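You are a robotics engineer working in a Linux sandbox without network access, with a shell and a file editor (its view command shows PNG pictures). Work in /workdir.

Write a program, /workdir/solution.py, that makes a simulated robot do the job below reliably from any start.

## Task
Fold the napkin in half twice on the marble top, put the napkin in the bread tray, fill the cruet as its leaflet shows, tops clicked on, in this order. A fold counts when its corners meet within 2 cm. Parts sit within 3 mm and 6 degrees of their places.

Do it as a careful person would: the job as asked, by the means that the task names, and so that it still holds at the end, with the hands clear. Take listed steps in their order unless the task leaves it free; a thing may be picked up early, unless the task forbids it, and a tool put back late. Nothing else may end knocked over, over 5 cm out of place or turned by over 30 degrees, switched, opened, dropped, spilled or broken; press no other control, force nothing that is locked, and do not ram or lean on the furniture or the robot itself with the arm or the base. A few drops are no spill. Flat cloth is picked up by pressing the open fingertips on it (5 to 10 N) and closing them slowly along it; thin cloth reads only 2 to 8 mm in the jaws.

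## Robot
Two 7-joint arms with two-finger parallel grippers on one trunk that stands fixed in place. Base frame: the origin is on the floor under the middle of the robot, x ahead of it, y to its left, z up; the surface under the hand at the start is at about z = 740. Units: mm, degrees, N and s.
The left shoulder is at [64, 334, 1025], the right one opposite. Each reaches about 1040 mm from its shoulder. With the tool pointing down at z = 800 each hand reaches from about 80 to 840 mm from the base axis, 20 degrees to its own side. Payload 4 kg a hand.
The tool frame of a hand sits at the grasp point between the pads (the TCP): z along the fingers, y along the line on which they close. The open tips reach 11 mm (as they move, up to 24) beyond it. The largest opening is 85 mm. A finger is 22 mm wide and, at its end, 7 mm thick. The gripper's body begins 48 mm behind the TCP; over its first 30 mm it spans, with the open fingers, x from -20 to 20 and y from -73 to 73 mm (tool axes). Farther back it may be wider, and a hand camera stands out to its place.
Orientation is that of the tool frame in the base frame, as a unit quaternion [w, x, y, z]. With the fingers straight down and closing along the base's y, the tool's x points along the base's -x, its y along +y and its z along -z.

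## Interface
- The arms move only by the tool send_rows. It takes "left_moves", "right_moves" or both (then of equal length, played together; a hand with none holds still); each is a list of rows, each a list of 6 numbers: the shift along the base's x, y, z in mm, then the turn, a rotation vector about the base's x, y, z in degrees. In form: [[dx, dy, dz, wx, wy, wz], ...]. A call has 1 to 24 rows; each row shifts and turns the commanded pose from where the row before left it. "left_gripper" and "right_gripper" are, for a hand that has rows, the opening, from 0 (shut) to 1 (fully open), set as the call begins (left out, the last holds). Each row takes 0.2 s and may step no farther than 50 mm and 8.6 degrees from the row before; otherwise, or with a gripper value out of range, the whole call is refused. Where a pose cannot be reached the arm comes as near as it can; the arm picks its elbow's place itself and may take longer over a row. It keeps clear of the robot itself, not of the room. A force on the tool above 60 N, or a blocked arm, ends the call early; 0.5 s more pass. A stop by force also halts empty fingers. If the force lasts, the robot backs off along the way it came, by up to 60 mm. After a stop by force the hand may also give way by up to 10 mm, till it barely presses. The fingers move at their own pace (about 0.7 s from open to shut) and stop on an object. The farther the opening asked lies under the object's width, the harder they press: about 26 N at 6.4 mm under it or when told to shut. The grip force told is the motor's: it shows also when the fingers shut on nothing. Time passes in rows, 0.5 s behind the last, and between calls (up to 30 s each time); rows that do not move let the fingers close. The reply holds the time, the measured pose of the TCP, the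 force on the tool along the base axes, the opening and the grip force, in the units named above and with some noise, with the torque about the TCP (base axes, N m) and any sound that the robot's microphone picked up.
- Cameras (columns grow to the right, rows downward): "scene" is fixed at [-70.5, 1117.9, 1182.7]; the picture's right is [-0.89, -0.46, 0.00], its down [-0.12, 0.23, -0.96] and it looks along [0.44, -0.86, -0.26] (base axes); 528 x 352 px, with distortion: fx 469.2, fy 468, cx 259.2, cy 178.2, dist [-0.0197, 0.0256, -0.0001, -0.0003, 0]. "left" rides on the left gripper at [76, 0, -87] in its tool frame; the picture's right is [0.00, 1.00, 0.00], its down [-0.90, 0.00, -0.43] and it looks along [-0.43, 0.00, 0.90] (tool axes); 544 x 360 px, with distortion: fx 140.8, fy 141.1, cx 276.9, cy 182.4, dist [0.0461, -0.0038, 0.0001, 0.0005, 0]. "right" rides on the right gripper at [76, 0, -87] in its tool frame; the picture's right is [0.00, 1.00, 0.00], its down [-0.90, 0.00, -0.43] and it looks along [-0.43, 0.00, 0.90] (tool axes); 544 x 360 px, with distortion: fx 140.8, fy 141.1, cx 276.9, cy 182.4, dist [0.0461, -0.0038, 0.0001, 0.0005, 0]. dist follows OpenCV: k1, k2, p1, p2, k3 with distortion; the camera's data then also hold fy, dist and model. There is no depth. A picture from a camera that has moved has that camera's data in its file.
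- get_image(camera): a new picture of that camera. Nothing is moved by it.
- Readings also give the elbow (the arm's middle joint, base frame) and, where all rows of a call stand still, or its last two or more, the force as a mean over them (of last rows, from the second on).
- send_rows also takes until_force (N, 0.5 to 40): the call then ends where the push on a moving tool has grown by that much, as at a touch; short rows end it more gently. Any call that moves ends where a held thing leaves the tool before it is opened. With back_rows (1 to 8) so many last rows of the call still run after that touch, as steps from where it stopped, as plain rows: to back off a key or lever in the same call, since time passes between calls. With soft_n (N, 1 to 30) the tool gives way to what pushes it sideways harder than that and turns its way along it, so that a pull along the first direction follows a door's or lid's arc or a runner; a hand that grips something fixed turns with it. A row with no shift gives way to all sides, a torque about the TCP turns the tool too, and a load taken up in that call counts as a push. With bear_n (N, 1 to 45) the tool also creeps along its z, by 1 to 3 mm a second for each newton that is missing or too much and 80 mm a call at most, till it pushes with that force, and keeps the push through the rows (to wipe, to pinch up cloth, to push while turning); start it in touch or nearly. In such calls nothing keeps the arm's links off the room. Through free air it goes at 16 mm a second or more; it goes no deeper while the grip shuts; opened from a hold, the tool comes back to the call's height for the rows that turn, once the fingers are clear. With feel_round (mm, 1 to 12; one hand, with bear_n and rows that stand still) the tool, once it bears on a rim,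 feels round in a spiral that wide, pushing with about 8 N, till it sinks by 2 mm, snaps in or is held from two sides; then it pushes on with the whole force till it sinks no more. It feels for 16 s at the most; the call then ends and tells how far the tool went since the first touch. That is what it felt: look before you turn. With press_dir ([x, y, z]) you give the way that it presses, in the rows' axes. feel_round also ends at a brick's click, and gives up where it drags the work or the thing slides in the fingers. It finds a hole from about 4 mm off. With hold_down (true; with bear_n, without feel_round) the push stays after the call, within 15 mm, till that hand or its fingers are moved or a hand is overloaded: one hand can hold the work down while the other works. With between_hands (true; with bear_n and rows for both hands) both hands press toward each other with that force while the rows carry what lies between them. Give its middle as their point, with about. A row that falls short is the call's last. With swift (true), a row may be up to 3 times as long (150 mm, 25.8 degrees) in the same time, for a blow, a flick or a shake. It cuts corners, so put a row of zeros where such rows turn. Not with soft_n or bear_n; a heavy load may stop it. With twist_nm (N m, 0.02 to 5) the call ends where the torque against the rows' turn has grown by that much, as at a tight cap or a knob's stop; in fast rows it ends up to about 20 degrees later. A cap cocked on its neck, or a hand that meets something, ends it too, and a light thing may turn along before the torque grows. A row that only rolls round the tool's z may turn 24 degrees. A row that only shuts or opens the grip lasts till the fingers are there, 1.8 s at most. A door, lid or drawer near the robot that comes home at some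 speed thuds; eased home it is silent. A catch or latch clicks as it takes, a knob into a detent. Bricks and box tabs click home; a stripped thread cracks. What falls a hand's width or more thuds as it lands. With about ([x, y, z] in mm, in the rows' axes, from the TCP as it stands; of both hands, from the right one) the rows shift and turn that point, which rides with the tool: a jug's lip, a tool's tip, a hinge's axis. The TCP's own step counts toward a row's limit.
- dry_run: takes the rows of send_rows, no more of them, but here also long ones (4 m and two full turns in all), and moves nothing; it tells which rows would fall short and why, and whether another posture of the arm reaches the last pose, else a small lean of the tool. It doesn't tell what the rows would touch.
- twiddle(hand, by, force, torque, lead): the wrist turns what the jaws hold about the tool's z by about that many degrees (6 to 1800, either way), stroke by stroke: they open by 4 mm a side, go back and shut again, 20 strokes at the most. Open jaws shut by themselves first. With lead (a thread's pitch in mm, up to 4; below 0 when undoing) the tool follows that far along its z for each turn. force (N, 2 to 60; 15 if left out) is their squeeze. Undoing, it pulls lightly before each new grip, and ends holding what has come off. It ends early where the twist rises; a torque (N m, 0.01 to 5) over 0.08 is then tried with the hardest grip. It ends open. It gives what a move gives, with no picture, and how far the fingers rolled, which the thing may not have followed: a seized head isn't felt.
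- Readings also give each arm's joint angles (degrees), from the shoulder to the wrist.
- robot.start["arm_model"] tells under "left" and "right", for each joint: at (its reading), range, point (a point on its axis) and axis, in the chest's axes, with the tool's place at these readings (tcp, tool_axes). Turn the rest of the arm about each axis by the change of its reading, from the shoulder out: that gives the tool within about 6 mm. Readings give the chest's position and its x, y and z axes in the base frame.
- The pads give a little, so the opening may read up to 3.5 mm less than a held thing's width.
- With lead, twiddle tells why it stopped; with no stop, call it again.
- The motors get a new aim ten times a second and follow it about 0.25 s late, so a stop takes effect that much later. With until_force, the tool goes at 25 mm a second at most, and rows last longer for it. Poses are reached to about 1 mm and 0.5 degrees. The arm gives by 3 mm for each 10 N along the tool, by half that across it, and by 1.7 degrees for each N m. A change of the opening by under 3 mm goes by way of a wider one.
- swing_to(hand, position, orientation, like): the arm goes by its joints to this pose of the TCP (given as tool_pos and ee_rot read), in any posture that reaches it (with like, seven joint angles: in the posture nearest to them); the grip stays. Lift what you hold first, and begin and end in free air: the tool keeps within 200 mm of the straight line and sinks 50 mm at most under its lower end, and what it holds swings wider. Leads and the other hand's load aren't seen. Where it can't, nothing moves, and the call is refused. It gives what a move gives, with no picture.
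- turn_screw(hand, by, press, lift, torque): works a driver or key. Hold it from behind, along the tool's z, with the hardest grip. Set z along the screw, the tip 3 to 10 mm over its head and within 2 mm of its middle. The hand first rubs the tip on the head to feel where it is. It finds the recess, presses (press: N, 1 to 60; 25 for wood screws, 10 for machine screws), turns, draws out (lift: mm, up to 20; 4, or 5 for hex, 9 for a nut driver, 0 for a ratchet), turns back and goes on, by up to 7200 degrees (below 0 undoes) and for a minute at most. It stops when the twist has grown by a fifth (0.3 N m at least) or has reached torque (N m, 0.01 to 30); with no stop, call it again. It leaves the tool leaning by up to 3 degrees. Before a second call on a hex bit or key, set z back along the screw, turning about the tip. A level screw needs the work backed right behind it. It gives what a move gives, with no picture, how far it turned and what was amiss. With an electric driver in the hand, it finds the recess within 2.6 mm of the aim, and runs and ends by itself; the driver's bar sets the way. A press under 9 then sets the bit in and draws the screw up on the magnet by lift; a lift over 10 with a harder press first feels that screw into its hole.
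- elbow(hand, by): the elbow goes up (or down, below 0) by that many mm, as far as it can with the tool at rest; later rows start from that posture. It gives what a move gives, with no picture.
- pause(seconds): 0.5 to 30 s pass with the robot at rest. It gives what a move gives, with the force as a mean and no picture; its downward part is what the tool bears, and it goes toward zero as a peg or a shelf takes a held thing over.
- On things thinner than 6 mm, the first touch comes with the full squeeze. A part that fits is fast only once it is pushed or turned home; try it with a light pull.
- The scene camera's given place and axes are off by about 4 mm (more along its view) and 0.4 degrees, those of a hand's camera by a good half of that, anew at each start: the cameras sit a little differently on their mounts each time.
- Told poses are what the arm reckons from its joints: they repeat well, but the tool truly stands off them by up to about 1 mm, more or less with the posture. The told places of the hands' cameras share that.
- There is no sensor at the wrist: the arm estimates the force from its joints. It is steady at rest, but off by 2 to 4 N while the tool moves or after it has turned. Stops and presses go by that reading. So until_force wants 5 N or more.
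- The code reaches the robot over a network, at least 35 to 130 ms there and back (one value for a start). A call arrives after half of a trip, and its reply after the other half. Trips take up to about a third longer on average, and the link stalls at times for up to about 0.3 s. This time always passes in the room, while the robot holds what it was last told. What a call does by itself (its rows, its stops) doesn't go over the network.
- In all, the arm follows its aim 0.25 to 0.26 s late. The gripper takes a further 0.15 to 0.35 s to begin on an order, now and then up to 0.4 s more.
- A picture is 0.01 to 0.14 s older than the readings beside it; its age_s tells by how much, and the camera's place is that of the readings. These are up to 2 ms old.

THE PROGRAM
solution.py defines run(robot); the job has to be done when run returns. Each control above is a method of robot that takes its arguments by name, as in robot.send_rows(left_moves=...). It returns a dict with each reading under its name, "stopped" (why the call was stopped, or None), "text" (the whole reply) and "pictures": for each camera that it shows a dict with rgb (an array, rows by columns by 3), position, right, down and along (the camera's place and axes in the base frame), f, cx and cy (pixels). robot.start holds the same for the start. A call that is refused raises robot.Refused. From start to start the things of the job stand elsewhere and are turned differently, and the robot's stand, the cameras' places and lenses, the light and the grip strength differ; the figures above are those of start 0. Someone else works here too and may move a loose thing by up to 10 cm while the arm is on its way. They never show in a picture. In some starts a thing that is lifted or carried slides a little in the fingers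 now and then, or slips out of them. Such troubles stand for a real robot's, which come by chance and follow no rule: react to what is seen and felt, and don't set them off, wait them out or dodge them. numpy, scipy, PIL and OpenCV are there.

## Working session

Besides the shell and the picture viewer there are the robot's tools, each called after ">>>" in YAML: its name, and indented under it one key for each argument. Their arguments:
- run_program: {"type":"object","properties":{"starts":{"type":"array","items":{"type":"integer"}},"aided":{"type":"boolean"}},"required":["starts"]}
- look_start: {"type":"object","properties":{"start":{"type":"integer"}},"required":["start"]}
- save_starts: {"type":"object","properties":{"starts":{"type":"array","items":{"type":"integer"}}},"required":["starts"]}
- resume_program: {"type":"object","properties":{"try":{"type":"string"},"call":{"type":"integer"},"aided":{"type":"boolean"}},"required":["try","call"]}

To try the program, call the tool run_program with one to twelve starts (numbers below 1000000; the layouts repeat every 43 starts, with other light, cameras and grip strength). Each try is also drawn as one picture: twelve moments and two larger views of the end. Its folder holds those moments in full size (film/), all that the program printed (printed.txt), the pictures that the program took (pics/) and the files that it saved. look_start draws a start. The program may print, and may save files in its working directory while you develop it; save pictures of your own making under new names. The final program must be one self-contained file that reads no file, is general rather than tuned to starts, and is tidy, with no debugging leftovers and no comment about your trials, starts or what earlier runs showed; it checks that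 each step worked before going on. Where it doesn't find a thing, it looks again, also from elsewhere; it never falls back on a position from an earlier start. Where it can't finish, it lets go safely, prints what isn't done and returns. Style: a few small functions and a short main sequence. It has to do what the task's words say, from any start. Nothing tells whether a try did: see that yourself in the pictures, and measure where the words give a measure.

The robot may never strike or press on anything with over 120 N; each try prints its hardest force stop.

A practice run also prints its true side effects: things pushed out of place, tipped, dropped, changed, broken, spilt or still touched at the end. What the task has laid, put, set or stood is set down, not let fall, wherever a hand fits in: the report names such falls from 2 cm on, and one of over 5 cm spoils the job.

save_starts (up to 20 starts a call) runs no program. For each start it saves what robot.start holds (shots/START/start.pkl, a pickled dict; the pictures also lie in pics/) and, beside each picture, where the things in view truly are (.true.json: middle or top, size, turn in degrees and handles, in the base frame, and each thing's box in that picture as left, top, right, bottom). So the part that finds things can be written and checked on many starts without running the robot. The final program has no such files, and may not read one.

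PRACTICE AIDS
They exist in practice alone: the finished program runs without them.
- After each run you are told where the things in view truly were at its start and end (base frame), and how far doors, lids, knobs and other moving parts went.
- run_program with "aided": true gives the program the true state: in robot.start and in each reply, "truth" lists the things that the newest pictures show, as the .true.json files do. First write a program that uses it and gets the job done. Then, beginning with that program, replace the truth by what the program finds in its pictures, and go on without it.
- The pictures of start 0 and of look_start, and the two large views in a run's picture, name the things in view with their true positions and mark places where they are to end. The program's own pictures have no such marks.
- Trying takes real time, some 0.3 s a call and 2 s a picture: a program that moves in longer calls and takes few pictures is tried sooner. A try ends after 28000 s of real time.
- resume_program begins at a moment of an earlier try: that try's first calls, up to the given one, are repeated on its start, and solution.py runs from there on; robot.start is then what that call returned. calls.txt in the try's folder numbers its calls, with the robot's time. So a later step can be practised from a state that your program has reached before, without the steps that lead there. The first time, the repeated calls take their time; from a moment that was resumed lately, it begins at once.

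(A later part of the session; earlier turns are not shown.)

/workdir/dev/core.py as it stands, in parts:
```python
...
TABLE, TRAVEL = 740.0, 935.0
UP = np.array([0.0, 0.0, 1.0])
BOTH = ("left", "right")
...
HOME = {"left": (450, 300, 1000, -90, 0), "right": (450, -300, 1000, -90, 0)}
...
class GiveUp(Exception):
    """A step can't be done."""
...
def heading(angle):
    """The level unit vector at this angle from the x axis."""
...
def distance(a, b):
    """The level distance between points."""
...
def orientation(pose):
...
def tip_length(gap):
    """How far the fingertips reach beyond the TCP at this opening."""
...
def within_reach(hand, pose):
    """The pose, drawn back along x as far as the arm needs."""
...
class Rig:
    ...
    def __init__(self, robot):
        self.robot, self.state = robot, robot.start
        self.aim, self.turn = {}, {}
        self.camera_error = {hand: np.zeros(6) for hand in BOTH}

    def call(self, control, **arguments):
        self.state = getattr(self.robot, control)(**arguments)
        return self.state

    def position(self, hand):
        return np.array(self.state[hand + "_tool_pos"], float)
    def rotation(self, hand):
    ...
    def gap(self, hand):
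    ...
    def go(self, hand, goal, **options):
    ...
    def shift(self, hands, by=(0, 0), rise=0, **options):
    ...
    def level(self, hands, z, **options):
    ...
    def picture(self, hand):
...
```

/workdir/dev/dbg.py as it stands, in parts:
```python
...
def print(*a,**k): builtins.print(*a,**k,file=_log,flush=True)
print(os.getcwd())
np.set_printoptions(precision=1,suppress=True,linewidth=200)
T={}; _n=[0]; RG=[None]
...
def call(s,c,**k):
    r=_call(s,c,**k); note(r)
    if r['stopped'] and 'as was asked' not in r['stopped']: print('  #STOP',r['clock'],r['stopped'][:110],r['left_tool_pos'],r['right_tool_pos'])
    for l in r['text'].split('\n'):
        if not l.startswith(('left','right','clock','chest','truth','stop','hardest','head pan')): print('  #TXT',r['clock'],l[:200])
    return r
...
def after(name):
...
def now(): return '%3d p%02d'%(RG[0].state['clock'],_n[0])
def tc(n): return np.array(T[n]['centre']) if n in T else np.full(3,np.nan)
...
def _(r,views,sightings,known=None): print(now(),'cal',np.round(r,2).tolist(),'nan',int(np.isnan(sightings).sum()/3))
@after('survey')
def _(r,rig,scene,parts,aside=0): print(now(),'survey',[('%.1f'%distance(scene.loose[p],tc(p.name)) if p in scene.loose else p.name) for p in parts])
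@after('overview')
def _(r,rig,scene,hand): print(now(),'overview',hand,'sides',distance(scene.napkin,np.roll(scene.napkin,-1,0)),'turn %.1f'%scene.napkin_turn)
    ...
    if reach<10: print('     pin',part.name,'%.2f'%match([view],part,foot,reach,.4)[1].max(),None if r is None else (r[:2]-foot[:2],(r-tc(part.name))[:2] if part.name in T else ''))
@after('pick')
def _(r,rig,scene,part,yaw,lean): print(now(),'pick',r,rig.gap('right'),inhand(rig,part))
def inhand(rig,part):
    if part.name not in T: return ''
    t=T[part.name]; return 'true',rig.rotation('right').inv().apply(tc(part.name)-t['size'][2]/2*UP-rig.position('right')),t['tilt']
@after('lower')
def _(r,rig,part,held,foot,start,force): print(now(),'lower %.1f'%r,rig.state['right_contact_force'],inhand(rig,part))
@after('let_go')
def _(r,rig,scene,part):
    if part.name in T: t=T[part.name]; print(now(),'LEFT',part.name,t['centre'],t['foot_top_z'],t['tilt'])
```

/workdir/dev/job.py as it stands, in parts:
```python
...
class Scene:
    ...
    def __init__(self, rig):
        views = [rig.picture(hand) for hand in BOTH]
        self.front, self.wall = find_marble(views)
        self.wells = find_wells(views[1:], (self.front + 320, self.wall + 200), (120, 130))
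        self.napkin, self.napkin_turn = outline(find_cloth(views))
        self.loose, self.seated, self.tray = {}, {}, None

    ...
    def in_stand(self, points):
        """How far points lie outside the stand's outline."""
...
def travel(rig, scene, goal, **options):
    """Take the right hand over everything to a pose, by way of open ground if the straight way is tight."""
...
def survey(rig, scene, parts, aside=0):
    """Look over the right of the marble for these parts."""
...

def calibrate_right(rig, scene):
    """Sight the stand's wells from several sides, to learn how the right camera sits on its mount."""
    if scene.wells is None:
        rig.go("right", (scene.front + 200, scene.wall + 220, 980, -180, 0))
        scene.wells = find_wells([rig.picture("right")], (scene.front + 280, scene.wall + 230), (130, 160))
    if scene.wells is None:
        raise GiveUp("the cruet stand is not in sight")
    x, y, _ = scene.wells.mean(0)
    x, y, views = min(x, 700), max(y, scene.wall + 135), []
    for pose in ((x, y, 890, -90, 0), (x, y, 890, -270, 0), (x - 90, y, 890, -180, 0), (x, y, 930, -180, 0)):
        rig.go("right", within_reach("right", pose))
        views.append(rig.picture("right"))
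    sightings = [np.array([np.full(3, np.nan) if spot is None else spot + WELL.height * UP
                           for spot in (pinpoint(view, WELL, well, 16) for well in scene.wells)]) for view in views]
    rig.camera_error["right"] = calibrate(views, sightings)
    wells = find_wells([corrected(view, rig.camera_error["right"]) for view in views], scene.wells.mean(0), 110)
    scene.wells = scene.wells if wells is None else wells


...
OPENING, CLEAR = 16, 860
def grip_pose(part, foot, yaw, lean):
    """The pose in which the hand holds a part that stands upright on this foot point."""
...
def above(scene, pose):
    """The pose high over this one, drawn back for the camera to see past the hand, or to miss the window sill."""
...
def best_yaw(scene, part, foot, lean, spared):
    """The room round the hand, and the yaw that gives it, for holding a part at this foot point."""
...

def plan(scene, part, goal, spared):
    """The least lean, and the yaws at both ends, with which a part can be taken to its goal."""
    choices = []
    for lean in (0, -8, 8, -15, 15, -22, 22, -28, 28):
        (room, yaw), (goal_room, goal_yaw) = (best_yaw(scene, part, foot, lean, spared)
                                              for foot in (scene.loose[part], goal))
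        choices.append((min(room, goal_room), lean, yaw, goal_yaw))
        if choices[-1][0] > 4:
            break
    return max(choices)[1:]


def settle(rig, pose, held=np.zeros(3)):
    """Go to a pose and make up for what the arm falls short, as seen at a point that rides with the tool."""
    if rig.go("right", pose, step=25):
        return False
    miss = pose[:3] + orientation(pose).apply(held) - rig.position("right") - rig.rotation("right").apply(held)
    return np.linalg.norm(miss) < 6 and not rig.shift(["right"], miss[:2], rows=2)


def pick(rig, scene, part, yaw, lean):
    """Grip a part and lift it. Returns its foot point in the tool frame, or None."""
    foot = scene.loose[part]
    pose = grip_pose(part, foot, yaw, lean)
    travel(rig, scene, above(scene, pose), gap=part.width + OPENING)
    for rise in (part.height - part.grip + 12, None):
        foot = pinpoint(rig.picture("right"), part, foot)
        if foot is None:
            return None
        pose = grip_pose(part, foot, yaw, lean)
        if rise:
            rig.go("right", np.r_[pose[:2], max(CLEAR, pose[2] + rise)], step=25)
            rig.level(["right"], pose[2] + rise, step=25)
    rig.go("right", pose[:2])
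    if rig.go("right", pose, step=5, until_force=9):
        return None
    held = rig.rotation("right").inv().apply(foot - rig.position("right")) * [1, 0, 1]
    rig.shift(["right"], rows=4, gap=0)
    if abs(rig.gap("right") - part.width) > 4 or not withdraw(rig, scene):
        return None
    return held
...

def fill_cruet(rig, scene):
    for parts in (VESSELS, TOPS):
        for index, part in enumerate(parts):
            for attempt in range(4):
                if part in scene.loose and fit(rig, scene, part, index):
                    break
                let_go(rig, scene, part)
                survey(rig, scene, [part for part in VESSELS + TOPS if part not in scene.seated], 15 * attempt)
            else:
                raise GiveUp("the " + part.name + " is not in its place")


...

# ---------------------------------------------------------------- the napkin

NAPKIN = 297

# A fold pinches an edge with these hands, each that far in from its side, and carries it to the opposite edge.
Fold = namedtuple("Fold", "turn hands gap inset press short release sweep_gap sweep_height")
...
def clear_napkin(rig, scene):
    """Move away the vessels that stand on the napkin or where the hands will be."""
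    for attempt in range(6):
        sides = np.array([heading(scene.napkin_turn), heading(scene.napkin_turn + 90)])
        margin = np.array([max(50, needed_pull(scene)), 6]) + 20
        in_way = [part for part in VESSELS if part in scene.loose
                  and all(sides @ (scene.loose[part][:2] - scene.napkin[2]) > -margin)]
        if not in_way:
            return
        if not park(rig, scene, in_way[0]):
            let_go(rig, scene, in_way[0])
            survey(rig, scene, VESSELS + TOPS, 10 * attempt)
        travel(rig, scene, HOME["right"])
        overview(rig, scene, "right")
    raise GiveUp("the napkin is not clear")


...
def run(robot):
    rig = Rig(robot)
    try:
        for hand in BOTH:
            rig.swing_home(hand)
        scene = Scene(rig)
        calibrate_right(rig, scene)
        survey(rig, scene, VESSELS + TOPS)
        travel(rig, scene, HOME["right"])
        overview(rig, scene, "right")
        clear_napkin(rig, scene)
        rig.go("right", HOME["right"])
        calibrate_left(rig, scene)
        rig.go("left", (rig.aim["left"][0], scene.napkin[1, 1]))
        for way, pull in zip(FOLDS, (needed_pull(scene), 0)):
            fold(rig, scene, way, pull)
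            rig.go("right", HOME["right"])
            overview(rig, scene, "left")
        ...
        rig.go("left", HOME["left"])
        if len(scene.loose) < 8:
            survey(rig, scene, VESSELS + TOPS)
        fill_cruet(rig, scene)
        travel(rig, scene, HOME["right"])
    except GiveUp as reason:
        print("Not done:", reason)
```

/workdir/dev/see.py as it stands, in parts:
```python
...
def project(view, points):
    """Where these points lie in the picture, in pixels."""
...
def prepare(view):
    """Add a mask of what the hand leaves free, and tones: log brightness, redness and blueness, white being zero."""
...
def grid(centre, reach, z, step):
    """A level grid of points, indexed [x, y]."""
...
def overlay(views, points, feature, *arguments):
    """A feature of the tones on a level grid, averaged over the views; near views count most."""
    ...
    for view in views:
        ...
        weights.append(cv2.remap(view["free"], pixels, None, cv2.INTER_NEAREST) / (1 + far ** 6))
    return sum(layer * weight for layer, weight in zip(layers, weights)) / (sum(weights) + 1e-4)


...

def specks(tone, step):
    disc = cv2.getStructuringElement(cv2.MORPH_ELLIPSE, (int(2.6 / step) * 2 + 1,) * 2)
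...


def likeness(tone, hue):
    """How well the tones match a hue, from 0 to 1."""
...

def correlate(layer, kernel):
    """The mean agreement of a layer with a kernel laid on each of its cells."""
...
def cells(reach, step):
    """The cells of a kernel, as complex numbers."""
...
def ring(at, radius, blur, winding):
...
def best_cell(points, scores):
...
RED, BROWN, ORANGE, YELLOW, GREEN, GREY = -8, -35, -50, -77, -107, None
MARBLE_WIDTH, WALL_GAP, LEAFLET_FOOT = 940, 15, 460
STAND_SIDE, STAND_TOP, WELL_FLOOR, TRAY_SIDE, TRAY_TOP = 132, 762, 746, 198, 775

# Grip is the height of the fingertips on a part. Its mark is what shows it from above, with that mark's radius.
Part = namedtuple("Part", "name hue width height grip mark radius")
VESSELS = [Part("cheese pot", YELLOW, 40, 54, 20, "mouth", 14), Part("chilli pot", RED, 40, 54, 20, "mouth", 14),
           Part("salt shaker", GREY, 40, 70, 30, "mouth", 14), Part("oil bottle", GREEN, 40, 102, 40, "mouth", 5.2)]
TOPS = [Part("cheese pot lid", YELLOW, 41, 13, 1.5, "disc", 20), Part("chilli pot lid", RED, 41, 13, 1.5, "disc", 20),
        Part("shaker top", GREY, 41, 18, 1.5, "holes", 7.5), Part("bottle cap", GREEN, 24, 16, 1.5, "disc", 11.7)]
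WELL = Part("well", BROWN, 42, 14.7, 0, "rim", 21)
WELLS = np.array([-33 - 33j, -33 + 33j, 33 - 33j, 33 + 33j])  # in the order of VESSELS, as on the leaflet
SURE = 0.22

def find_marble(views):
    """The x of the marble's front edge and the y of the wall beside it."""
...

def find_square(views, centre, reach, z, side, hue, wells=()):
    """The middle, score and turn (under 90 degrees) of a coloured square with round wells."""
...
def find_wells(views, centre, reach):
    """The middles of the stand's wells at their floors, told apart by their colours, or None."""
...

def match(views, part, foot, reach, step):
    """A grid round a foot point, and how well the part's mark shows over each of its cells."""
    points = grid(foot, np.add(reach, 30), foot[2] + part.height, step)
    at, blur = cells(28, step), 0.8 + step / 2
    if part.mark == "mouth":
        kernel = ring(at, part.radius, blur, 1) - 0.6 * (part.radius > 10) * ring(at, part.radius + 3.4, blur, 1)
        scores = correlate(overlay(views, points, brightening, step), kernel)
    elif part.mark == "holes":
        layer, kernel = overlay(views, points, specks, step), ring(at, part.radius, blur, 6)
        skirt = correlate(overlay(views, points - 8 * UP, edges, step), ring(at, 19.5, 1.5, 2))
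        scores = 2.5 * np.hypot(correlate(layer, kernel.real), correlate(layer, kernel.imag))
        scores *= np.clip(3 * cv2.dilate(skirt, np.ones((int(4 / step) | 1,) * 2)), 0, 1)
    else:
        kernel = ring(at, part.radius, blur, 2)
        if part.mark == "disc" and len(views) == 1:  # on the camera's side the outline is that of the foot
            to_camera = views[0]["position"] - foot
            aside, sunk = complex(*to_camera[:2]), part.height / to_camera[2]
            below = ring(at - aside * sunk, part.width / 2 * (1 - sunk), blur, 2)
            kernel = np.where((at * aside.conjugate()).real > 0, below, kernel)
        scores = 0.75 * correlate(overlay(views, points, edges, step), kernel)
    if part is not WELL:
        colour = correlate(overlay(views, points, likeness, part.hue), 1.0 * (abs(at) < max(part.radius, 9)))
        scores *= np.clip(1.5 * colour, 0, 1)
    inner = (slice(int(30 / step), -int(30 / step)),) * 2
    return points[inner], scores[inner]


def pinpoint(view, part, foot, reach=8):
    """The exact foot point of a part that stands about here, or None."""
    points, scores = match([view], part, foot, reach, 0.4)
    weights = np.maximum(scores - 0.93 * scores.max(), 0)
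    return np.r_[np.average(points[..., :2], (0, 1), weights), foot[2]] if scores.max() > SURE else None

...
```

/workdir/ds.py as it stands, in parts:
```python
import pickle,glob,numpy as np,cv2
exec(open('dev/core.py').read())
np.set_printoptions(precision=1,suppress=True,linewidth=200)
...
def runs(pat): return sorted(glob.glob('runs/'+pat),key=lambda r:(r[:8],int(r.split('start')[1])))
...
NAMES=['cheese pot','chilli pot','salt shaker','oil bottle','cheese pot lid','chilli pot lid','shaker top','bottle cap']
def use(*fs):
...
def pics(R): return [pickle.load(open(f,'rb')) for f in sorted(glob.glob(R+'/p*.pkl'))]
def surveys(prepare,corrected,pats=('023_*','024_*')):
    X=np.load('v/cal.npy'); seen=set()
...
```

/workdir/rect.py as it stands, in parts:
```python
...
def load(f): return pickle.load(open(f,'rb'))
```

View /workdir/v/a.png

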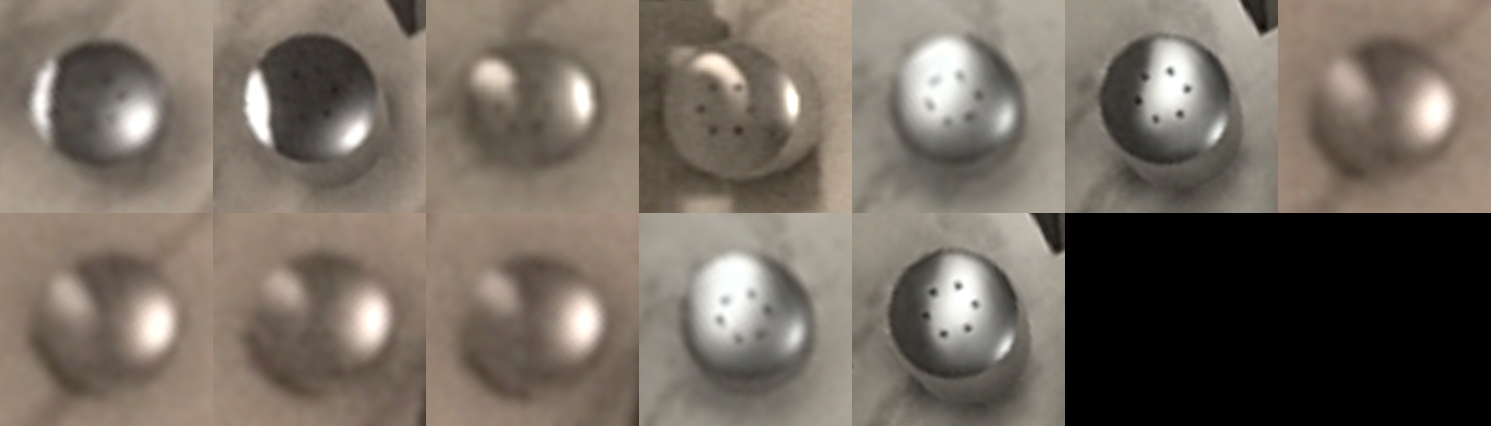

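```bash
cd /workdir && cat > ta.py <<'E'
from ds import *
use('see','job')
for R in runs('021_*')+runs('023_*')+runs('024_*'):
    L=[pickle.load(open(f'{R}/p00{i}.pkl','rb')) for i in (1,2)]
    T=pickle.load(open(sorted(glob.glob(R+'/p*.pkl'))[-1],'rb'))[1]; m=T['marble top']['top']; views=[prepare(l[0]) for l in L]
    f,w=find_marble(views)
    points = grid((f+280, 400), (260, 140), TABLE, 2.5)
    o=''
    for W in ([0,1,-1],[-1,1,-1],[-.4,1,-1]):
        p=overlay(views[:1],points,lambda t:t@np.float32(W)); S=np.median(p[:,4:]-p[:,:-4],axis=0); k=np.argmax(S); d=abs(np.arange(len(S))-k)
        o+=' %4.0f %.2f/%.2f'%(points[0,k+2,1]-m[1]-470,S[k],S[d>4].max())
    print('%-12s'%R[5:],o)
E
python3 ta.py
```

```text
021_start0       0 0.39/0.02    0 0.63/0.03    0 0.48/0.02
021_start1       2 0.37/0.01   -2 0.61/0.03    2 0.46/0.02
021_start5       2 0.34/0.01    2 0.55/0.04    2 0.42/0.01
021_start8       2 0.36/0.01   -2 0.58/0.04    2 0.43/0.02
021_start10      2 0.33/0.01    2 0.45/0.02    2 0.37/0.01
021_start15      0 0.39/0.01    0 0.62/0.02    0 0.48/0.01
021_start16      2 0.35/0.01    0 0.52/0.02    0 0.42/0.01
021_start19      5 0.36/0.01    2 0.55/0.02    5 0.44/0.01
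021_start23      5 0.34/0.02    5 0.53/0.04    5 0.41/0.02
021_start25      2 0.37/0.00   -2 0.68/0.04   -2 0.47/0.03
021_start37      5 0.36/0.01   -2 0.70/0.02    5 0.43/0.01
021_start38      2 0.34/0.01    0 0.42/0.01    2 0.37/0.01
023_start4       2 0.33/0.01    2 0.39/0.02    2 0.35/0.01
023_start23      5 0.34/0.01    5 0.53/0.04    5 0.40/0.03
023_start38      2 0.34/0.01    0 0.45/0.01    0 0.38/0.01
024_start0       0 0.39/0.02    0 0.63/0.03    0 0.48/0.02
024_start1       2 0.37/0.01   -2 0.61/0.03    2 0.46/0.02
024_start2       0 0.36/0.01    0 0.53/0.02    0 0.43/0.01
024_start3       2 0.36/0.01    2 0.57/0.02    2 0.45/0.02
024_start6      -2 0.37/0.01   -8 0.70/0.08   -2 0.46/0.02
024_start7       2 0.36/0.01   -2 0.73/0.07   -2 0.48/0.06
024_start9       0 0.35/0.01    0 0.54/0.02    0 0.42/0.01
024_start12      0 0.37/0.01   -5 0.62/0.04    0 0.45/0.02
024_start13      2 0.36/0.01   -2 0.68/0.03   -2 0.47/0.02
024_start14      0 0.35/0.01   -5 0.56/0.03    0 0.44/0.02
024_start17      2 0.36/0.01    2 0.58/0.01    2 0.44/0.01
024_start38      2 0.33/0.01    0 0.41/0.02    0 0.36/0.01
```

```bash
cd /workdir && python3 - <<'E'
s=open('dev/see.py').read()
a=s.index('def find_marble'); b=s.index('def find_square')
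s=s[:a]+'''def find_marble(view):
    """The x of the marble's front edge, and the y of the wall, reckoned from its left edge, where the wood begins."""
    points = grid((350, 150), (250, 250), TABLE, 2.5)
    brightness = overlay([view], points, lambda tone: tone[..., 0])
    front = points[2 + np.argmax(np.median(brightness[4:] - brightness[:-4], axis=1)), 0, 0]
    points = grid((front + 280, 400), (260, 140), TABLE, 2.5)
    warmth = overlay([view], points, lambda tone: tone[..., 1] - tone[..., 2])
    return front, points[0, 2 + np.argmax(np.median(warmth[:, 4:] - warmth[:, :-4], axis=0)), 1] - WALL_TO_EDGE


'''+s[b:]
s=s.replace("MARBLE_WIDTH, WALL_GAP, LEAFLET_FOOT = 940, 15, 460","WALL_TO_EDGE, LEAFLET_FOOT = 957, 460")
open('dev/see.py','w').write(s)
s=open('dev/job.py').read()
s=s.replace("find_marble(views)","find_marble(views[0])")
open('dev/job.py','w').write(s)
E
cat > ta.py <<'E'
from ds import *
use('see','job')
for R in runs('021_*')+runs('023_*')+runs('024_*'):
    v,T=pickle.load(open(f'{R}/p001.pkl','rb'))[:2]
    T=pickle.load(open(sorted(glob.glob(R+'/p*.pkl'))[-1],'rb'))[1]; m=T['marble top']['top']
    f,w=find_marble(prepare(v)); print(R[10:],'%.0f %.0f'%(f-m[0]+350,w-m[1]+485),end=' | ')
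print()
# dome rim fit
for R in runs('023_*')+runs('024_*'):
    for v,T,h,c in pics(R):
        if h!='right' or 'shaker top' not in T: continue
        t=np.array(T['shaker top']['centre'])
        if t[2]<752 and distance(t,v['tool'][0])<25 and v['gap']<70 and v['tool'][0][2]<850:
            v=prepare(v); f=np.r_[t[:2],740]; ref=pinpoint(v,TOPS[2],f); o=[]
            for z in (10,12,13,14,15,16):
                P=grid(f,38,740+z,.4); E=overlay([v],P,edges,.4); at=cells(28,.4)
                sc,r,xy=max((best_cell(P,correlate(E,ring(at,r,1,2)))[1],r,tuple(best_cell(P,correlate(E,ring(at,r,1,2)))[0])) for r in (18.5,19,19.5,20,20.5))
                o.append('z%d r%.1f %.2f %s'%(z,r,sc,np.array(xy)-ref[:2]))
            print(R[5:],' | '.join(o))
E
python3 ta.py
```

```text
tart0 4 -2 | tart1 -3 0 | tart5 -0 0 | tart8 -0 0 | tart10 -6 0 | tart15 3 -2 | tart16 -6 0 | tart19 -3 3 | tart23 4 3 | tart25 -0 0 | tart37 -0 3 | tart38 -3 0 | tart4 -3 0 | tart23 4 3 | tart38 -3 0 | tart0 4 -2 | tart1 -3 0 | tart2 -0 -2 | tart3 -0 0 | tart6 2 -4 | tart7 2 0 | tart9 2 -2 | tart12 2 -2 | tart13 2 0 | tart14 0 -2 | tart17 7 0 | tart38 -3 0 | 
023_start4 z10 r19.5 0.72 [-2.9 -2.1] | z12 r19.5 0.73 [-2.1 -1.7] | z13 r19.0 0.72 [-1.3 -1.3] | z14 r19.0 0.73 [-0.9 -0.9] | z15 r19.0 0.72 [-0.5 -0.5] | z16 r19.0 0.72 [ 0.3 -0.5]
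023_start23 z10 r20.0 0.53 [ 0.2 -2.9] | z12 r20.0 0.53 [ 0.2 -1.7] | z13 r19.5 0.53 [-0.2 -1.3] | z14 r19.5 0.54 [ 0.2 -0.5] | z15 r19.5 0.53 [-0.2 -0.1] | z16 r19.0 0.53 [0.2 0.7]
023_start38 z10 r20.0 0.75 [-3.1 -1.6] | z12 r19.5 0.75 [-2.3 -0.8] | z13 r19.5 0.74 [-1.5 -0.4] | z14 r19.0 0.75 [-1.1 -0.4] | z15 r19.0 0.75 [-0.3  0. ] | z16 r19.0 0.75 [0.1 0.4]
024_start38 z10 r19.5 0.76 [-3.4 -1.4] | z12 r19.5 0.75 [-2.2 -0.6] | z13 r19.0 0.75 [-1.8 -0.6] | z14 r19.0 0.76 [-1.  -0.2] | z15 r19.0 0.75 [-0.6  0.2] | z16 r18.5 0.74 [0.2 0.6]
```

```bash
cd /workdir && cp dev/see.py dev/see1.py && python3 - <<'E'
s=open('dev/see.py').read()
a=s.index('def specks'); b=s.index('def likeness')
s=s[:a]+'''def shine(tone, step):
    """How far the brightest spot nearby stands out, from 0 to 1."""
    near = (int(24 / step),) * 2
    return np.clip(2 * (cv2.dilate(tone[..., 0], np.ones(near)) - cv2.blur(tone[..., 0], near)), 0, 1)


'''+s[b:]
a=s.index('def match'); b=s.index('def pinpoint')
s=s[:a]+'''def match(views, part, foot, reach, step):
    """A grid round a foot point, and how well the part's top shows over each of its cells."""
    points = grid(foot, np.add(reach, 30), foot[2] + part.height, step)
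    at, blur = cells(28, step), 0.8 + step / 2
    kernel = ring(at, part.radius, blur, 2)
    if part in TOPS and len(views) == 1:  # on the camera's side the outline is that of the foot
        to_camera = views[0]["position"] - foot
        aside, sunk = complex(*to_camera[:2]), part.height / to_camera[2]
        below = ring(at - aside * sunk, part.width / 2 * (1 - sunk), blur, 2)
        kernel = kernel + below * ((at * aside.conjugate()).real > 0)
    scores = correlate(overlay(views, points, edges, step), kernel)
    if part in VESSELS:  # from the shade inside the mouth it gets brighter on the lip, and darker beyond
        kernel = ring(at, part.radius, blur, 1) - 0.6 * (part.radius > 10) * ring(at, part.radius + 3.4, blur, 1)
        scores = W0 * scores + W1 * correlate(overlay(views, points, brightening, step), kernel)
    if part is not WELL:
        colour = correlate(overlay(views, points, likeness, part.hue), 1.0 * (abs(at) < max(part.radius, 9)))
        scores *= np.clip(1.5 * colour, 0, 1)
    if part in TOPS and part.hue is GREY:
        scores *= overlay(views, points, shine, step)
    inner = (slice(int(30 / step), -int(30 / step)),) * 2
    return points[inner], scores[inner]

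W0,W1=.35,.65
def blot_out(views, part, foot):
    """Take a part that is known out of the views, so that it isn't taken for another."""
    rim = np.c_[heading(np.arange(0, 360, 30)).T * (part.width / 2 - 2), np.zeros(12)] + foot
    for view in views:
        outline = project(view, np.r_[rim, rim + part.height * UP])
        cv2.fillConvexPoly(view["free"], cv2.convexHull(outline.astype("i4")), 0)


'''+s[b:]
s=s.replace('Part("shaker top", GREY, 41, 18, 1.5, "holes", 7.5)','Part("shaker top", GREY, 41, 15.3, 1.5, "holes", 19)')
s=s.replace("(sum(weights) + 1e-4)","(sum(weights) + 1e-3)")
open('dev/see.py','w').write(s)
E
cat > tc.py <<'E'
from ds import *
use('see','job')
from multiprocessing import Pool
cv2.setNumThreads(1)
def one(a):
    n,V,T=a
    M=T['marble top']['top']; f,w=M[0]-350,M[1]-485; out=[]; taken=[(T['cruet stand']['centre'],80)]
    for p in VESSELS+TOPS:
        if p.name not in T: out.append('    -    '); continue
        P,Sc=match(V,p,np.array([f+230,w+270,740]),(215,250),1.5); c=T[p.name]['centre']; d=distance(P,c)
        for q,r in taken: Sc[distance(P,q)<r]=0
        out.append('%.2f/%.2f'%(Sc[d<5].max(),Sc[d>12].max())); taken.append((c,30)); blot_out(V,p,np.r_[c[:2],740])
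    return '%-12s '%n+' '.join(out)
with Pool(2) as P:
    for r in P.imap(one,surveys(prepare,corrected)): print(r)
E
time python3 tc.py
```

```text
023_start4   0.40/0.07 0.57/0.07 0.43/0.18 0.81/0.24 0.60/0.11 0.65/0.15 0.40/0.25 0.47/0.05
023_start23  0.44/0.11 0.54/0.12 0.43/0.20 0.81/0.15 0.67/0.14 0.72/0.20 0.42/0.21 0.60/0.05
023_start38  0.44/0.09 0.59/0.16 0.46/0.19 0.81/0.26 0.62/0.24 0.75/0.20 0.52/0.15 0.52/0.06
024_start0   0.39/0.05 0.54/0.10 0.40/0.18 0.75/0.24 0.67/0.12 0.00/0.02 0.32/0.18 0.57/0.08
024_start1   0.47/0.09 0.42/0.13 0.37/0.18 0.64/0.22 0.62/0.09 0.70/0.11 0.48/0.16 0.57/0.17
024_start2   0.43/0.06 0.59/0.11 0.39/0.17 0.84/0.20 0.57/0.16 0.57/0.17 0.37/0.17 0.44/0.05
024_start3   0.38/0.07 0.59/0.10 0.45/0.19 0.83/0.18 0.64/0.13 0.70/0.19 0.45/0.18 0.58/0.08
024_start6   0.42/0.10 0.47/0.05 0.44/0.21 0.87/0.15 0.67/0.13 0.75/0.18 0.50/0.20 0.58/0.06
024_start7   0.44/0.09 0.53/0.06 0.30/0.19 0.84/0.24 0.58/0.12 0.68/0.18 0.48/0.24 0.52/0.03
024_start9   0.28/0.06 0.48/0.09 0.40/0.17 0.70/0.27 0.64/0.15 0.75/0.17 0.47/0.25 0.56/0.07
024_start12  0.43/0.06 0.51/0.08 0.43/0.17 0.85/0.15 0.58/0.18 0.70/0.20 0.37/0.24 0.42/0.05
024_start13  0.43/0.09 0.55/0.10 0.37/0.17 0.79/0.27 0.63/0.18 0.68/0.15 0.48/0.19 0.56/0.04
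024_start14  0.44/0.06 0.53/0.14 0.48/0.18 0.90/0.14 0.59/0.19 0.68/0.13 0.48/0.17 0.52/0.03
024_start17  0.41/0.05 0.57/0.07 0.43/0.18 0.82/0.19 0.65/0.15 0.69/0.16 0.47/0.15 0.44/0.04
021_start5   0.39/0.05 0.60/0.07 0.44/0.16 0.80/0.25 0.64/0.18 0.58/0.29 0.39/0.16 0.59/0.01
021_start8   0.46/0.09 0.56/0.14 0.54/0.20 0.78/0.09 0.69/0.13 0.63/0.10 0.48/0.17 0.53/0.05
021_start10  0.44/0.08 0.53/0.10 0.40/0.14 0.85/0.21 0.65/0.17 0.65/0.28 0.34/0.19 0.62/0.05
021_start15  0.40/0.07 0.50/0.05 0.52/0.12 0.77/0.15 0.60/0.15 0.63/0.19 0.47/0.14 0.51/0.07
021_start16  0.40/0.04 0.54/0.05 0.50/0.13 0.86/0.15 0.67/0.13 0.69/0.12 0.50/0.15 0.60/0.08
021_start19  0.48/0.07 0.59/0.09 0.45/0.15 0.82/0.19 0.65/0.13 0.67/0.12 0.51/0.16 0.46/0.13
021_start25  0.45/0.05 0.53/0.08 0.41/0.15 0.81/0.13 0.60/0.18 0.76/0.26 0.51/0.15 0.56/0.06
021_start37  0.46/0.13 0.58/0.10 0.48/0.13 0.81/0.15 0.72/0.17 0.72/0.16 0.51/0.15 0.50/0.05
real	0m38.753s
user	1m8.013s
sys	0m1.346s
```

```bash
cd /workdir && cat > td.py <<'E'
from ds import *
import sys
use(sys.argv[1],'job')
from collections import defaultdict
if len(sys.argv)>2: W0,W1=map(float,sys.argv[2:4])
D=defaultdict(list); rng=np.random.default_rng(0)
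for R in runs('023_*')+runs('024_*')+runs('025_*'):
    prev={}
    for v,T,h,c in pics(R):
        if h!='right': continue
        for p in VESSELS+TOPS:
            if p.name not in T or T[p.name]['tilt']>2: continue
            t=np.r_[T[p.name]['centre'][:2],T[p.name]['foot_top_z'][0]]; z=v['tool'][0][2]
            if t[2]==740 and abs(v['gap']-p.width-16)<3 and distance(t,v['tool'][0])<(70 if z>900 else 25): kind='hover' if z>900 else 'low'
            elif t[2]==746 and p in VESSELS and abs(v['gap']-TOPS[VESSELS.index(p)].width)<2 and distance(t,v['tool'][0])<25 and T[TOPS[VESSELS.index(p)].name]['centre'][2]>880: kind='sight'
            else: continue
            w=prepare(v); f=t+np.r_[rng.uniform(-1.5,1.5,2),0]; P,S=match([w],p,f,8,.4); W=np.maximum(S-.93*S.max(),0); e=np.average(P[...,:2],(0,1),W)-t[:2]
            et=v['tool'][1].inv().apply(np.r_[e,0])[:2]; fa=max(match([w],p,f+np.r_[45*heading(a),0],8,.8)[1].max() for a in (0,120,240))
            d=et-prev.get(p.name,np.nan) if kind=='low' else np.full(2,np.nan)
            if kind=='hover': prev[p.name]=et
            D[p.name,kind].append([S.max(),fa,*et,*d])
for k in sorted(D):
    a=np.array(D[k]); print('%-15s %-5s n=%d score min %.2f mean %.2f false %.2f  err'%(*k,len(a),a[:,0].min(),a[:,0].mean(),a[:,1].max()),a[:,2:4].mean(0),'sd',a[:,2:4].std(0),'max',abs(a[:,2:4]).max(0),*(('low-hover',np.nanmean(a[:,4:],0),np.nanstd(a[:,4:],0)) if k[1]=='low' else ()))
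E
(python3 td.py see1 > /tmp/o1 2>/dev/null &  python3 td.py see > /tmp/o2 2>/dev/null; wait); cat /tmp/o1; echo; cat /tmp/o2
```

```text
bottle cap      hover n=5 score min 0.42 mean 0.44 false 0.00  err [-0.4  0.7] sd [0.3 0.7] max [0.9 1.8]
bottle cap      low   n=4 score min 0.27 mean 0.36 false 0.00  err [0.8 1. ] sd [0.6 0.4] max [1.6 1.3] low-hover [1.3 0.3] [0.7 0.9]
cheese pot      hover n=8 score min 0.24 mean 0.40 false 0.02  err [-0.4 -0.8] sd [1.2 1.3] max [3.3 2.7]
cheese pot      low   n=8 score min 0.31 mean 0.50 false 0.04  err [ 0.6 -0.2] sd [0.8 1.1] max [1.5 1.8] low-hover [0.9 0.6] [0.7 0.6]
cheese pot      sight n=8 score min 0.36 mean 0.54 false 0.15  err [ 0.2 -0.4] sd [0.7 1.1] max [1.2 2.9]
cheese pot lid  hover n=8 score min 0.41 mean 0.47 false 0.02  err [-0.5 -0.4] sd [0.9 1.3] max [1.9 2.2]
cheese pot lid  low   n=8 score min 0.31 mean 0.45 false 0.02  err [0.8 0. ] sd [0.8 0.9] max [1.7 1.6] low-hover [1.1 0.1] [0.8 0.6]
chilli pot      hover n=10 score min 0.29 mean 0.43 false 0.05  err [-0.6 -0.5] sd [0.8 1. ] max [1.9 2.1]
chilli pot      low   n=9 score min 0.35 mean 0.50 false 0.05  err [ 0.7 -0.3] sd [0.4 1.1] max [1.2 2.2] low-hover [1.2 0.1] [0.6 0.8]
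chilli pot      sight n=7 score min 0.58 mean 0.69 false 0.14  err [ 1.  -0.2] sd [0.6 0.7] max [2.2 1.6]
chilli pot lid  hover n=9 score min 0.49 mean 0.56 false 0.00  err [-0.2 -0.3] sd [1.2 1.2] max [2.7 2.8]
chilli pot lid  low   n=8 score min 0.51 mean 0.55 false 0.01  err [ 0.5 -0. ] sd [1.1 0.8] max [2.7 1.7] low-hover [0.6 0. ] [0.7 1.1]
oil bottle      hover n=9 score min 0.76 mean 0.91 false 0.22  err [0.6 0.1] sd [1.  0.7] max [2.  1.6]
oil bottle      low   n=8 score min 0.30 mean 0.79 false 0.29  err [1.  0.1] sd [0.7 0.8] max [2.2 1.3] low-hover [ 0.6 -0.1] [0.4 0.5]
oil bottle      sight n=4 score min 0.96 mean 0.97 false 0.30  err [0.4 0.4] sd [0.2 0.2] max [0.6 0.7]
salt shaker     hover n=9 score min 0.29 mean 0.46 false 0.17  err [-0.3 -0.1] sd [1.  0.8] max [2.  1.5]
salt shaker     low   n=9 score min 0.38 mean 0.58 false 0.15  err [0.4 0.2] sd [1.1 1. ] max [1.6 1.7] low-hover [0.7 0.3] [0.4 0.6]
salt shaker     sight n=4 score min 0.62 mean 0.68 false 0.20  err [ 0.2 -0.2] sd [0.4 0.3] max [0.6 0.4]
shaker top      hover n=10 score min 0.11 mean 0.38 false 0.06  err [-0.6 -0.6] sd [1.4 2.3] max [3.3 5.2]
shaker top      low   n=4 score min 0.45 mean 0.65 false 0.07  err [0.5 0.7] sd [1.1 0.2] max [1.7 1. ] low-hover [0.5 0.1] [0.6 0.7]

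bottle cap      hover n=5 score min 0.52 mean 0.56 false 0.00  err [-0.3  0.7] sd [0.3 0.8] max [0.7 2.1]
bottle cap      low   n=4 score min 0.43 mean 0.52 false 0.00  err [0.5 1. ] sd [0.6 0.5] max [0.9 1.4] low-hover [0.9 0.2] [0.7 1. ]
cheese pot      hover n=8 score min 0.28 mean 0.41 false 0.02  err [-0.4 -0.7] sd [1.1 1.3] max [3.1 2.4]
cheese pot      low   n=8 score min 0.43 mean 0.57 false 0.05  err [ 0.6 -0.1] sd [0.9 1. ] max [1.6 1.6] low-hover [1.  0.6] [0.6 0.7]
cheese pot      sight n=8 score min 0.39 mean 0.52 false 0.14  err [ 0.4 -0.3] sd [0.7 1.1] max [1.5 2.9]
cheese pot lid  hover n=8 score min 0.55 mean 0.62 false 0.02  err [-0.3 -0.4] sd [0.9 1.4] max [1.7 2.4]
cheese pot lid  low   n=8 score min 0.41 mean 0.62 false 0.02  err [ 0.8 -0. ] sd [0.8 0.9] max [1.7 1.5] low-hover [0.9 0.1] [0.7 0.7]
chilli pot      hover n=10 score min 0.44 mean 0.52 false 0.03  err [-0.5 -0.4] sd [0.9 1. ] max [1.8 2. ]
chilli pot      low   n=9 score min 0.50 mean 0.59 false 0.04  err [ 0.6 -0.1] sd [0.4 1.1] max [1.1 2.1] low-hover [1.  0.2] [0.8 0.7]
chilli pot      sight n=7 score min 0.55 mean 0.66 false 0.13  err [ 0.9 -0.1] sd [0.6 0.8] max [2.1 1.7]
chilli pot lid  hover n=9 score min 0.66 mean 0.75 false 0.01  err [ 0.2 -0.3] sd [1.3 1.1] max [2.4 2.6]
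chilli pot lid  low   n=8 score min 0.67 mean 0.73 false 0.01  err [ 0.5 -0. ] sd [1.1 0.9] max [2.7 1.7] low-hover [0.3 0.1] [0.6 1. ]
oil bottle      hover n=9 score min 0.76 mean 0.89 false 0.14  err [0.7 0.2] sd [1.  0.7] max [2.  1.5]
oil bottle      low   n=8 score min 0.31 mean 0.78 false 0.21  err [1.  0.1] sd [0.7 0.8] max [2.2 1.3] low-hover [ 0.6 -0.1] [0.4 0.5]
oil bottle      sight n=4 score min 0.93 mean 0.95 false 0.23  err [0.4 0.4] sd [0.2 0.2] max [0.7 0.7]
salt shaker     hover n=9 score min 0.26 mean 0.41 false 0.12  err [-0.2 -0.1] sd [1.  0.8] max [2.  1.5]
salt shaker     low   n=9 score min 0.43 mean 0.61 false 0.17  err [0.4 0.2] sd [1.1 1. ] max [1.7 1.8] low-hover [0.6 0.3] [0.4 0.5]
salt shaker     sight n=4 score min 0.54 mean 0.61 false 0.16  err [ 0.2 -0.2] sd [0.3 0.2] max [0.6 0.4]
shaker top      hover n=10 score min 0.34 mean 0.49 false 0.06  err [ 0.5 -0. ] sd [0.6 0.9] max [1.6 1.7]
shaker top      low   n=4 score min 0.47 mean 0.57 false 0.08  err [0.4 0.7] sd [0.8 0.3] max [1.3 1. ] low-hover [0.3 0.2] [0.8 0.6]
```

```bash
cd /workdir && cp dev/job.py dev/job1.py && python3 - <<'E'
s=open('dev/see.py').read()
s=s.replace("W0,W1=.35,.65\n","\n").replace("W0 * scores + W1 * correlate","0.35 * scores + 0.65 * correlate")
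a=s.index('# Grip is the height'); b=s.index('WELLS = ')
s=s[:a]+'''# Height and radius are those of the ring that shows a part from above. Grip is the height of the fingertips on it,
# seat that of its foot over the floor of its well.
Part = namedtuple("Part", "name hue well width height radius grip seat")
VESSELS = [Part("cheese pot", YELLOW, 0, 40, 54, 14, 20, 0), Part("chilli pot", RED, 1, 40, 54, 14, 20, 0),
           Part("salt shaker", GREY, 2, 40, 70, 14, 30, 0), Part("oil bottle", GREEN, 3, 40, 102, 5.2, 40, 0)]
TOPS = [Part("cheese pot lid", YELLOW, 0, 41, 13, 20, 1.5, 46), Part("chilli pot lid", RED, 1, 41, 13, 20, 1.5, 46),
        Part("shaker top", GREY, 2, 41, 15.3, 19, 1.5, 62), Part("bottle cap", GREEN, 3, 24, 16, 11.7, 1.5, 90)]
WELL = Part("well", BROWN, None, 42, 14.7, 21, None, 0)
'''+s[b:]
s=s.replace("  # in the order of VESSELS, as on the leaflet","  # about the stand's middle, as on the leaflet")
open('dev/see.py','w').write(s)

s=open('dev/core.py').read()
s=s.replace('''        self.camera_error = {hand: np.zeros(6) for hand in BOTH}
''','''        self.camera_error = {hand: np.zeros(6) for hand in BOTH}
        self.snaps = 0
''').replace('''(**arguments)
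        return self.state
''','''(**arguments)
        self.snaps += any(line.startswith("heard") and "snap" in line for line in self.state["text"].splitlines())
        return self.state
''')
open('dev/core.py','w').write(s)

s=open('dev/job.py').read()
a=s.index('def survey'); b=s.index('def calibrate_right')
s=s[:a]+'''def survey(rig, scene, aside=0):
    """Look over the right of the marble for the stand and for the parts that aren't in it."""
    views = []
    for x, y in ((60, 120), (200, 120), (340, 120), (340, 290), (200, 290), (60, 290)):
        pose = within_reach("right", (scene.front + x - aside, scene.wall + y + aside, 900, -180, 0))
        rig.go("right", pose) if views else travel(rig, scene, pose, gap=85)
        views.append(rig.picture("right"))
    wells = find_wells(views, (scene.front + 280, scene.wall + 230), (170, 200))
    if wells is not None and distance(wells, scene.wells).max() > 3:
        scene.seated = {part: foot + (wells - scene.wells)[part.well] for part, foot in scene.seated.items()}
        scene.wells = wells
    scene.loose = {}
    for part in [*scene.seated, *(part for part in VESSELS + TOPS if part not in scene.seated)]:
        if part not in scene.seated:
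            points, scores = match(views, part, np.array([scene.front + 240, scene.wall + 290, TABLE]), (230, 270), 1.5)
            for foot in scene.loose.values():
                scores[distance(points, foot) < 30] = 0
            spot, score = best_cell(points, scores * (scene.in_stand(points) > 8))
            if score < SURE:
                continue
            scene.loose[part] = np.r_[spot, TABLE]
        blot_out(views, part, {**scene.loose, **scene.seated}[part])


'''+s[b:]
a=s.index('def plan('); b=s.index('# ---------------------------------------------------------------- the napkin')
s=s[:a]+'''def plan(scene, part, goal, spared):
    """The least lean, and the yaws at both ends, with which a part can be taken to its goal."""
    choices = []
    for lean in (0, -8, 8, -15, 15, -22, 22, -28, 28):
        (room, yaw), (goal_room, goal_yaw) = (best_yaw(scene, part, foot, lean, spared)
                                              for foot in (scene.loose[part], goal))
        choices.append((min(room, goal_room), lean, yaw, goal_yaw))
        if choices[-1][0] > 4:
            break
    return max(choices)[1:]


def descend(rig, pose):
    """Bring the right hand over a pose and down to it. False if it touches anything."""
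    return not (rig.go("right", np.r_[pose[:2], max(pose[2], min(rig.aim["right"][2], 900))], step=25)
                or rig.level(["right"], pose[2], step=5, until_force=12))


def withdraw(rig, scene):
    """Lift the right hand out from among the parts."""
    top = above(scene, rig.aim["right"])
    return not (rig.level(["right"], max(CLEAR, rig.aim["right"][2]), step=20) or rig.go("right", top, step=25))


def holds(rig, part):
    return abs(rig.gap("right") - part.width) < 5


def pick(rig, scene, part, foot, yaw, lean):
    """Close in on a part, looking twice, and lift it. Returns its foot point in the tool frame, or None."""
    travel(rig, scene, above(scene, grip_pose(part, foot, yaw, lean)), gap=part.width + OPENING)
    for rise in (part.height - part.grip + 12, 0):
        foot = pinpoint(rig.picture("right"), part, foot)
        if foot is None or not descend(rig, grip_pose(part, foot + rise * UP, yaw, lean)):
            return None
    held = rig.rotation("right").inv().apply(foot - rig.position("right")) * [1, 0, 1]
    rig.shift(["right"], rows=4, gap=0)
    return held if holds(rig, part) and withdraw(rig, scene) and holds(rig, part) else None


def carry(rig, scene, part, foot, yaw, lean):
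    """Take a held part high over a foot point. False if it doesn't get there."""
    return travel(rig, scene, above(scene, grip_pose(part, foot, yaw, lean))) and holds(rig, part)


def offset(rig, point, spot):
    """From a spot to a point that rides with the right tool."""
    return rig.position("right") + rig.rotation("right").apply(point) - spot


def lower(rig, point, spot, force):
    """Lower a point that rides with the tool straight onto a spot, till it pushes. False if it is stopped far above."""
    if not descend(rig, np.r_[spot + 28 * UP - orientation(rig.aim["right"]).apply(point)]):
        return False
    rig.shift(["right"], np.clip(-offset(rig, point, spot)[:2], -6, 6), rows=2)
    rig.shift(["right"], rise=-32 - 0.6 * force, step=2.3, until_force=force)
    return True


def let_go(rig, scene, part):
    rig.shift(["right"], rows=3, gap=part.width + OPENING)
    if rig.aim["right"][2] < TRAVEL - 5:
        withdraw(rig, scene)


def set_down(rig, scene, part, held, foot, yaw, lean):
    """Stand a held part on the marble."""
    carry(rig, scene, part, foot, yaw, lean)
    if holds(rig, part):
        lower(rig, held, foot, 9)
    let_go(rig, scene, part)


def sight(rig, scene, part):
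    """The foot point where a held part belongs in the stand, as seen now, or None."""
    spot = pinpoint(rig.picture("right"), WELL if part in VESSELS else VESSELS[part.well], scene.wells[part.well])
    return None if spot is None else spot + part.seat * UP


def insert(rig, part, held, foot):
    """Set a held part on its seat, feeling round for the way in. True if it has gone in."""
    snaps = rig.snaps
    if not lower(rig, held, foot, 6):
        return False
    if part in TOPS or offset(rig, held, foot)[2] > 4:
        rig.shift(["right"], rows=2, feel_round=4, bear_n=22 if part in TOPS else 10, press_dir=[0, 0, -1])
    return rig.snaps > snaps or offset(rig, held, foot)[2] < (4 if part in TOPS else 9)


def press(rig, part, foot):
    """Press a top home with the shut fingertips. True if it is down."""
    tips, top = tip_length(0) * UP, foot + UP * (part.height + 11 * abs(np.sin(np.radians(rig.aim["right"][4]))))
    rig.shift(["right"], rows=3, gap=0)
    down = lower(rig, tips, top, 30) and abs(offset(rig, tips, top)[2]) < 4
    rig.shift(["right"], rise=20, rows=2)
    return down


def fit(rig, scene, part):
    """One try at putting a vessel in its well, or a top on its vessel. If it fails, the part is put back."""
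    origin, seat, snaps = scene.loose[part], scene.wells[part.well] + part.seat * UP, rig.snaps
    lean, yaw, seat_yaw = plan(scene, part, seat, (part, VESSELS[part.well]))
    held = pick(rig, scene, part, origin, yaw, lean)
    foot = sight(rig, scene, part) if held is not None and carry(rig, scene, part, seat, seat_yaw, lean) else None
    if foot is not None and insert(rig, part, held, foot):
        let_go(rig, scene, part)
        if part in VESSELS or rig.snaps > snaps or press(rig, part, foot):
            scene.seated[part] = foot
            del scene.loose[part]
            return True
        held = pick(rig, scene, part, foot + 4 * UP, seat_yaw, lean)
    if held is None:
        let_go(rig, scene, part)
    else:
        set_down(rig, scene, part, held, origin, yaw, lean)
    return False


def fill_cruet(rig, scene):
    survey(rig, scene)
    for part in VESSELS + TOPS:
        for attempt in range(6):
            if part in scene.loose and fit(rig, scene, part):
                break
            survey(rig, scene, 12 * attempt)
        else:
            raise GiveUp("the " + part.name + " is not in its place")
    travel(rig, scene, HOME["right"])


def park(rig, scene, part):
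    """Stand a part on free ground, away from the napkin."""
    points = grid((scene.front + 230, scene.wall + 220), (170, 130), TABLE, 10)
    free = np.min([scene.in_stand(points) + 20, scene.napkin[:, 1].min() - points[..., 1],
                   *(distance(points, foot) for foot in scene.loose.values())], axis=0)
    goal = np.r_[best_cell(points, np.minimum(free, 85) - distance(points, scene.loose[part]) / 20)[0], TABLE]
    lean, yaw, goal_yaw = plan(scene, part, goal, [part])
    held = pick(rig, scene, part, scene.loose[part], yaw, lean)
    if held is None:
        let_go(rig, scene, part)
    else:
        set_down(rig, scene, part, held, goal, goal_yaw, lean)


'''+s[b:]
s=s.replace("NAPKIN = 297\n\n","")
s=s.replace('''        if not park(rig, scene, in_way[0]):
            let_go(rig, scene, in_way[0])
            survey(rig, scene, VESSELS + TOPS, 10 * attempt)
''','''        park(rig, scene, in_way[0])
        survey(rig, scene, 10 * attempt)
''')
s=s.replace("        survey(rig, scene, VESSELS + TOPS)\n        travel","        survey(rig, scene)\n        travel")
s=s.replace('''        if len(scene.loose) < 8:
            survey(rig, scene, VESSELS + TOPS)
        fill_cruet(rig, scene)
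        travel(rig, scene, HOME["right"])
''','''        fill_cruet(rig, scene)
''')
s=s.replace("self.loose, self.seated, self.tray = {}, {}, None","self.loose, self.seated = {}, {}")
open('dev/job.py','w').write(s)

s=open('dev/dbg.py').read()
a=s.index("@after('survey')"); b=s.index("@after('overview')")
s=s[:a]+'''@after('survey')
def _(r,rig,scene,aside=0): print(now(),'survey',[('%.1f'%distance(scene.loose[p],tc(p.name)) if p in scene.loose else p.name) for p in VESSELS+TOPS if p not in scene.seated],'stand %.1f'%distance(scene.wells.mean(0),tc('cruet stand')))
'''+s[b:]
a=s.index("@after('pick')")
s=s[:a]+'''@after('pick')
def _(r,rig,scene,part,*a): PART[0]=part; print(now(),'pick',r,rig.gap('right'),*inhand(rig,part))
PART=[None]
def inhand(rig,part):
    if part.name not in T: return ''
    t=T[part.name]; return 'true',rig.rotation('right').inv().apply(tc(part.name)-t['size'][2]/2*UP-rig.position('right')),t['tilt']
@after('sight')
def _(r,rig,scene,part): print(now(),'sight',*inhand(rig,part))
@after('lower')
def _(r,rig,point,spot,force): print(now(),'lower',r,force,offset(rig,point,spot),rig.state['right_contact_force'],*inhand(rig,PART[0]))
@after('insert')
def _(r,rig,part,held,foot): print(now(),'insert',r,offset(rig,held,foot),*inhand(rig,part))
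@after('press')
def _(r,rig,part,foot): t=T[part.name]; print(now(),'PRESS',r,t['foot_top_z'],t['tilt'])
@after('let_go')
def _(r,rig,scene,part):
    if part.name in T: t=T[part.name]; print(now(),'LEFT',part.name,t['centre'],t['foot_top_z'],t['tilt'])
@after('fit')
def _(r,rig,scene,part): print(now(),'FIT',part.name,r)
START=int(os.getcwd().split('start')[-1].split('_')[0])
'''
s=s.replace("print(os.getcwd())\n","")
s=s.replace("r['stopped'][:110],r['left_tool_pos'],r['right_tool_pos']","r['stopped'][8:130],r['right_tool_pos']").replace("'as was asked' not in r['stopped']","'as was asked' not in r['stopped'] and 'it sank' not in r['stopped']")
open('dev/dbg.py','w').write(s)
E
cat > mk.py <<'E'
import sys
open('solution.py','w').write('\n\n'.join(open('dev/'+f+'.py').read().rstrip('\n')+'\n' for f in sys.argv[1:]))
E
cat > te.py <<'E'
from ds import *
use('see','job')
for R in runs('024_*'):
    ks=[int(l.split()[1][1:]) for l in open(R+'/log.txt') if ' survey ' in l]; L=pics(R)
    for k in ks[1:3]:
        V=[prepare(l[0]) for l in L[k-6:k]]; T=L[k-1][1]; M=T['marble top']['top']; f,w=M[0]-350,M[1]-485; S=T['cruet stand']
        W=find_wells(V,(f+280,w+230),(170,200)); Wt=WELLS*complex(*heading(S['yaw']+90))+complex(*S['centre'][:2])
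        print(R[5:],k,'%.2f'%find_square(V,(f+280,w+230),(170,200),STAND_TOP,STAND_SIDE,BROWN,WELLS)[1],None if W is None else abs(W@[1,1j,0]-Wt),sum(T[n]['foot_top_z'][0]>742 for n in NAMES))
E
time python3 te.py
```

```text
024_start2 38 0.21 None 6
024_start2 44 0.20 None 6
024_start7 38 0.18 None 6
024_start7 44 0.19 None 6
024_start9 18 0.45 [3.  2.6 2.1 1.5] 0
024_start9 24 0.48 [3.  2.6 2.1 1.5] 0
024_start12 39 0.15 None 6
024_start12 47 0.14 None 6
024_start38 44 0.17 None 7
real	0m19.795s
user	0m19.210s
sys	0m0.306s
```

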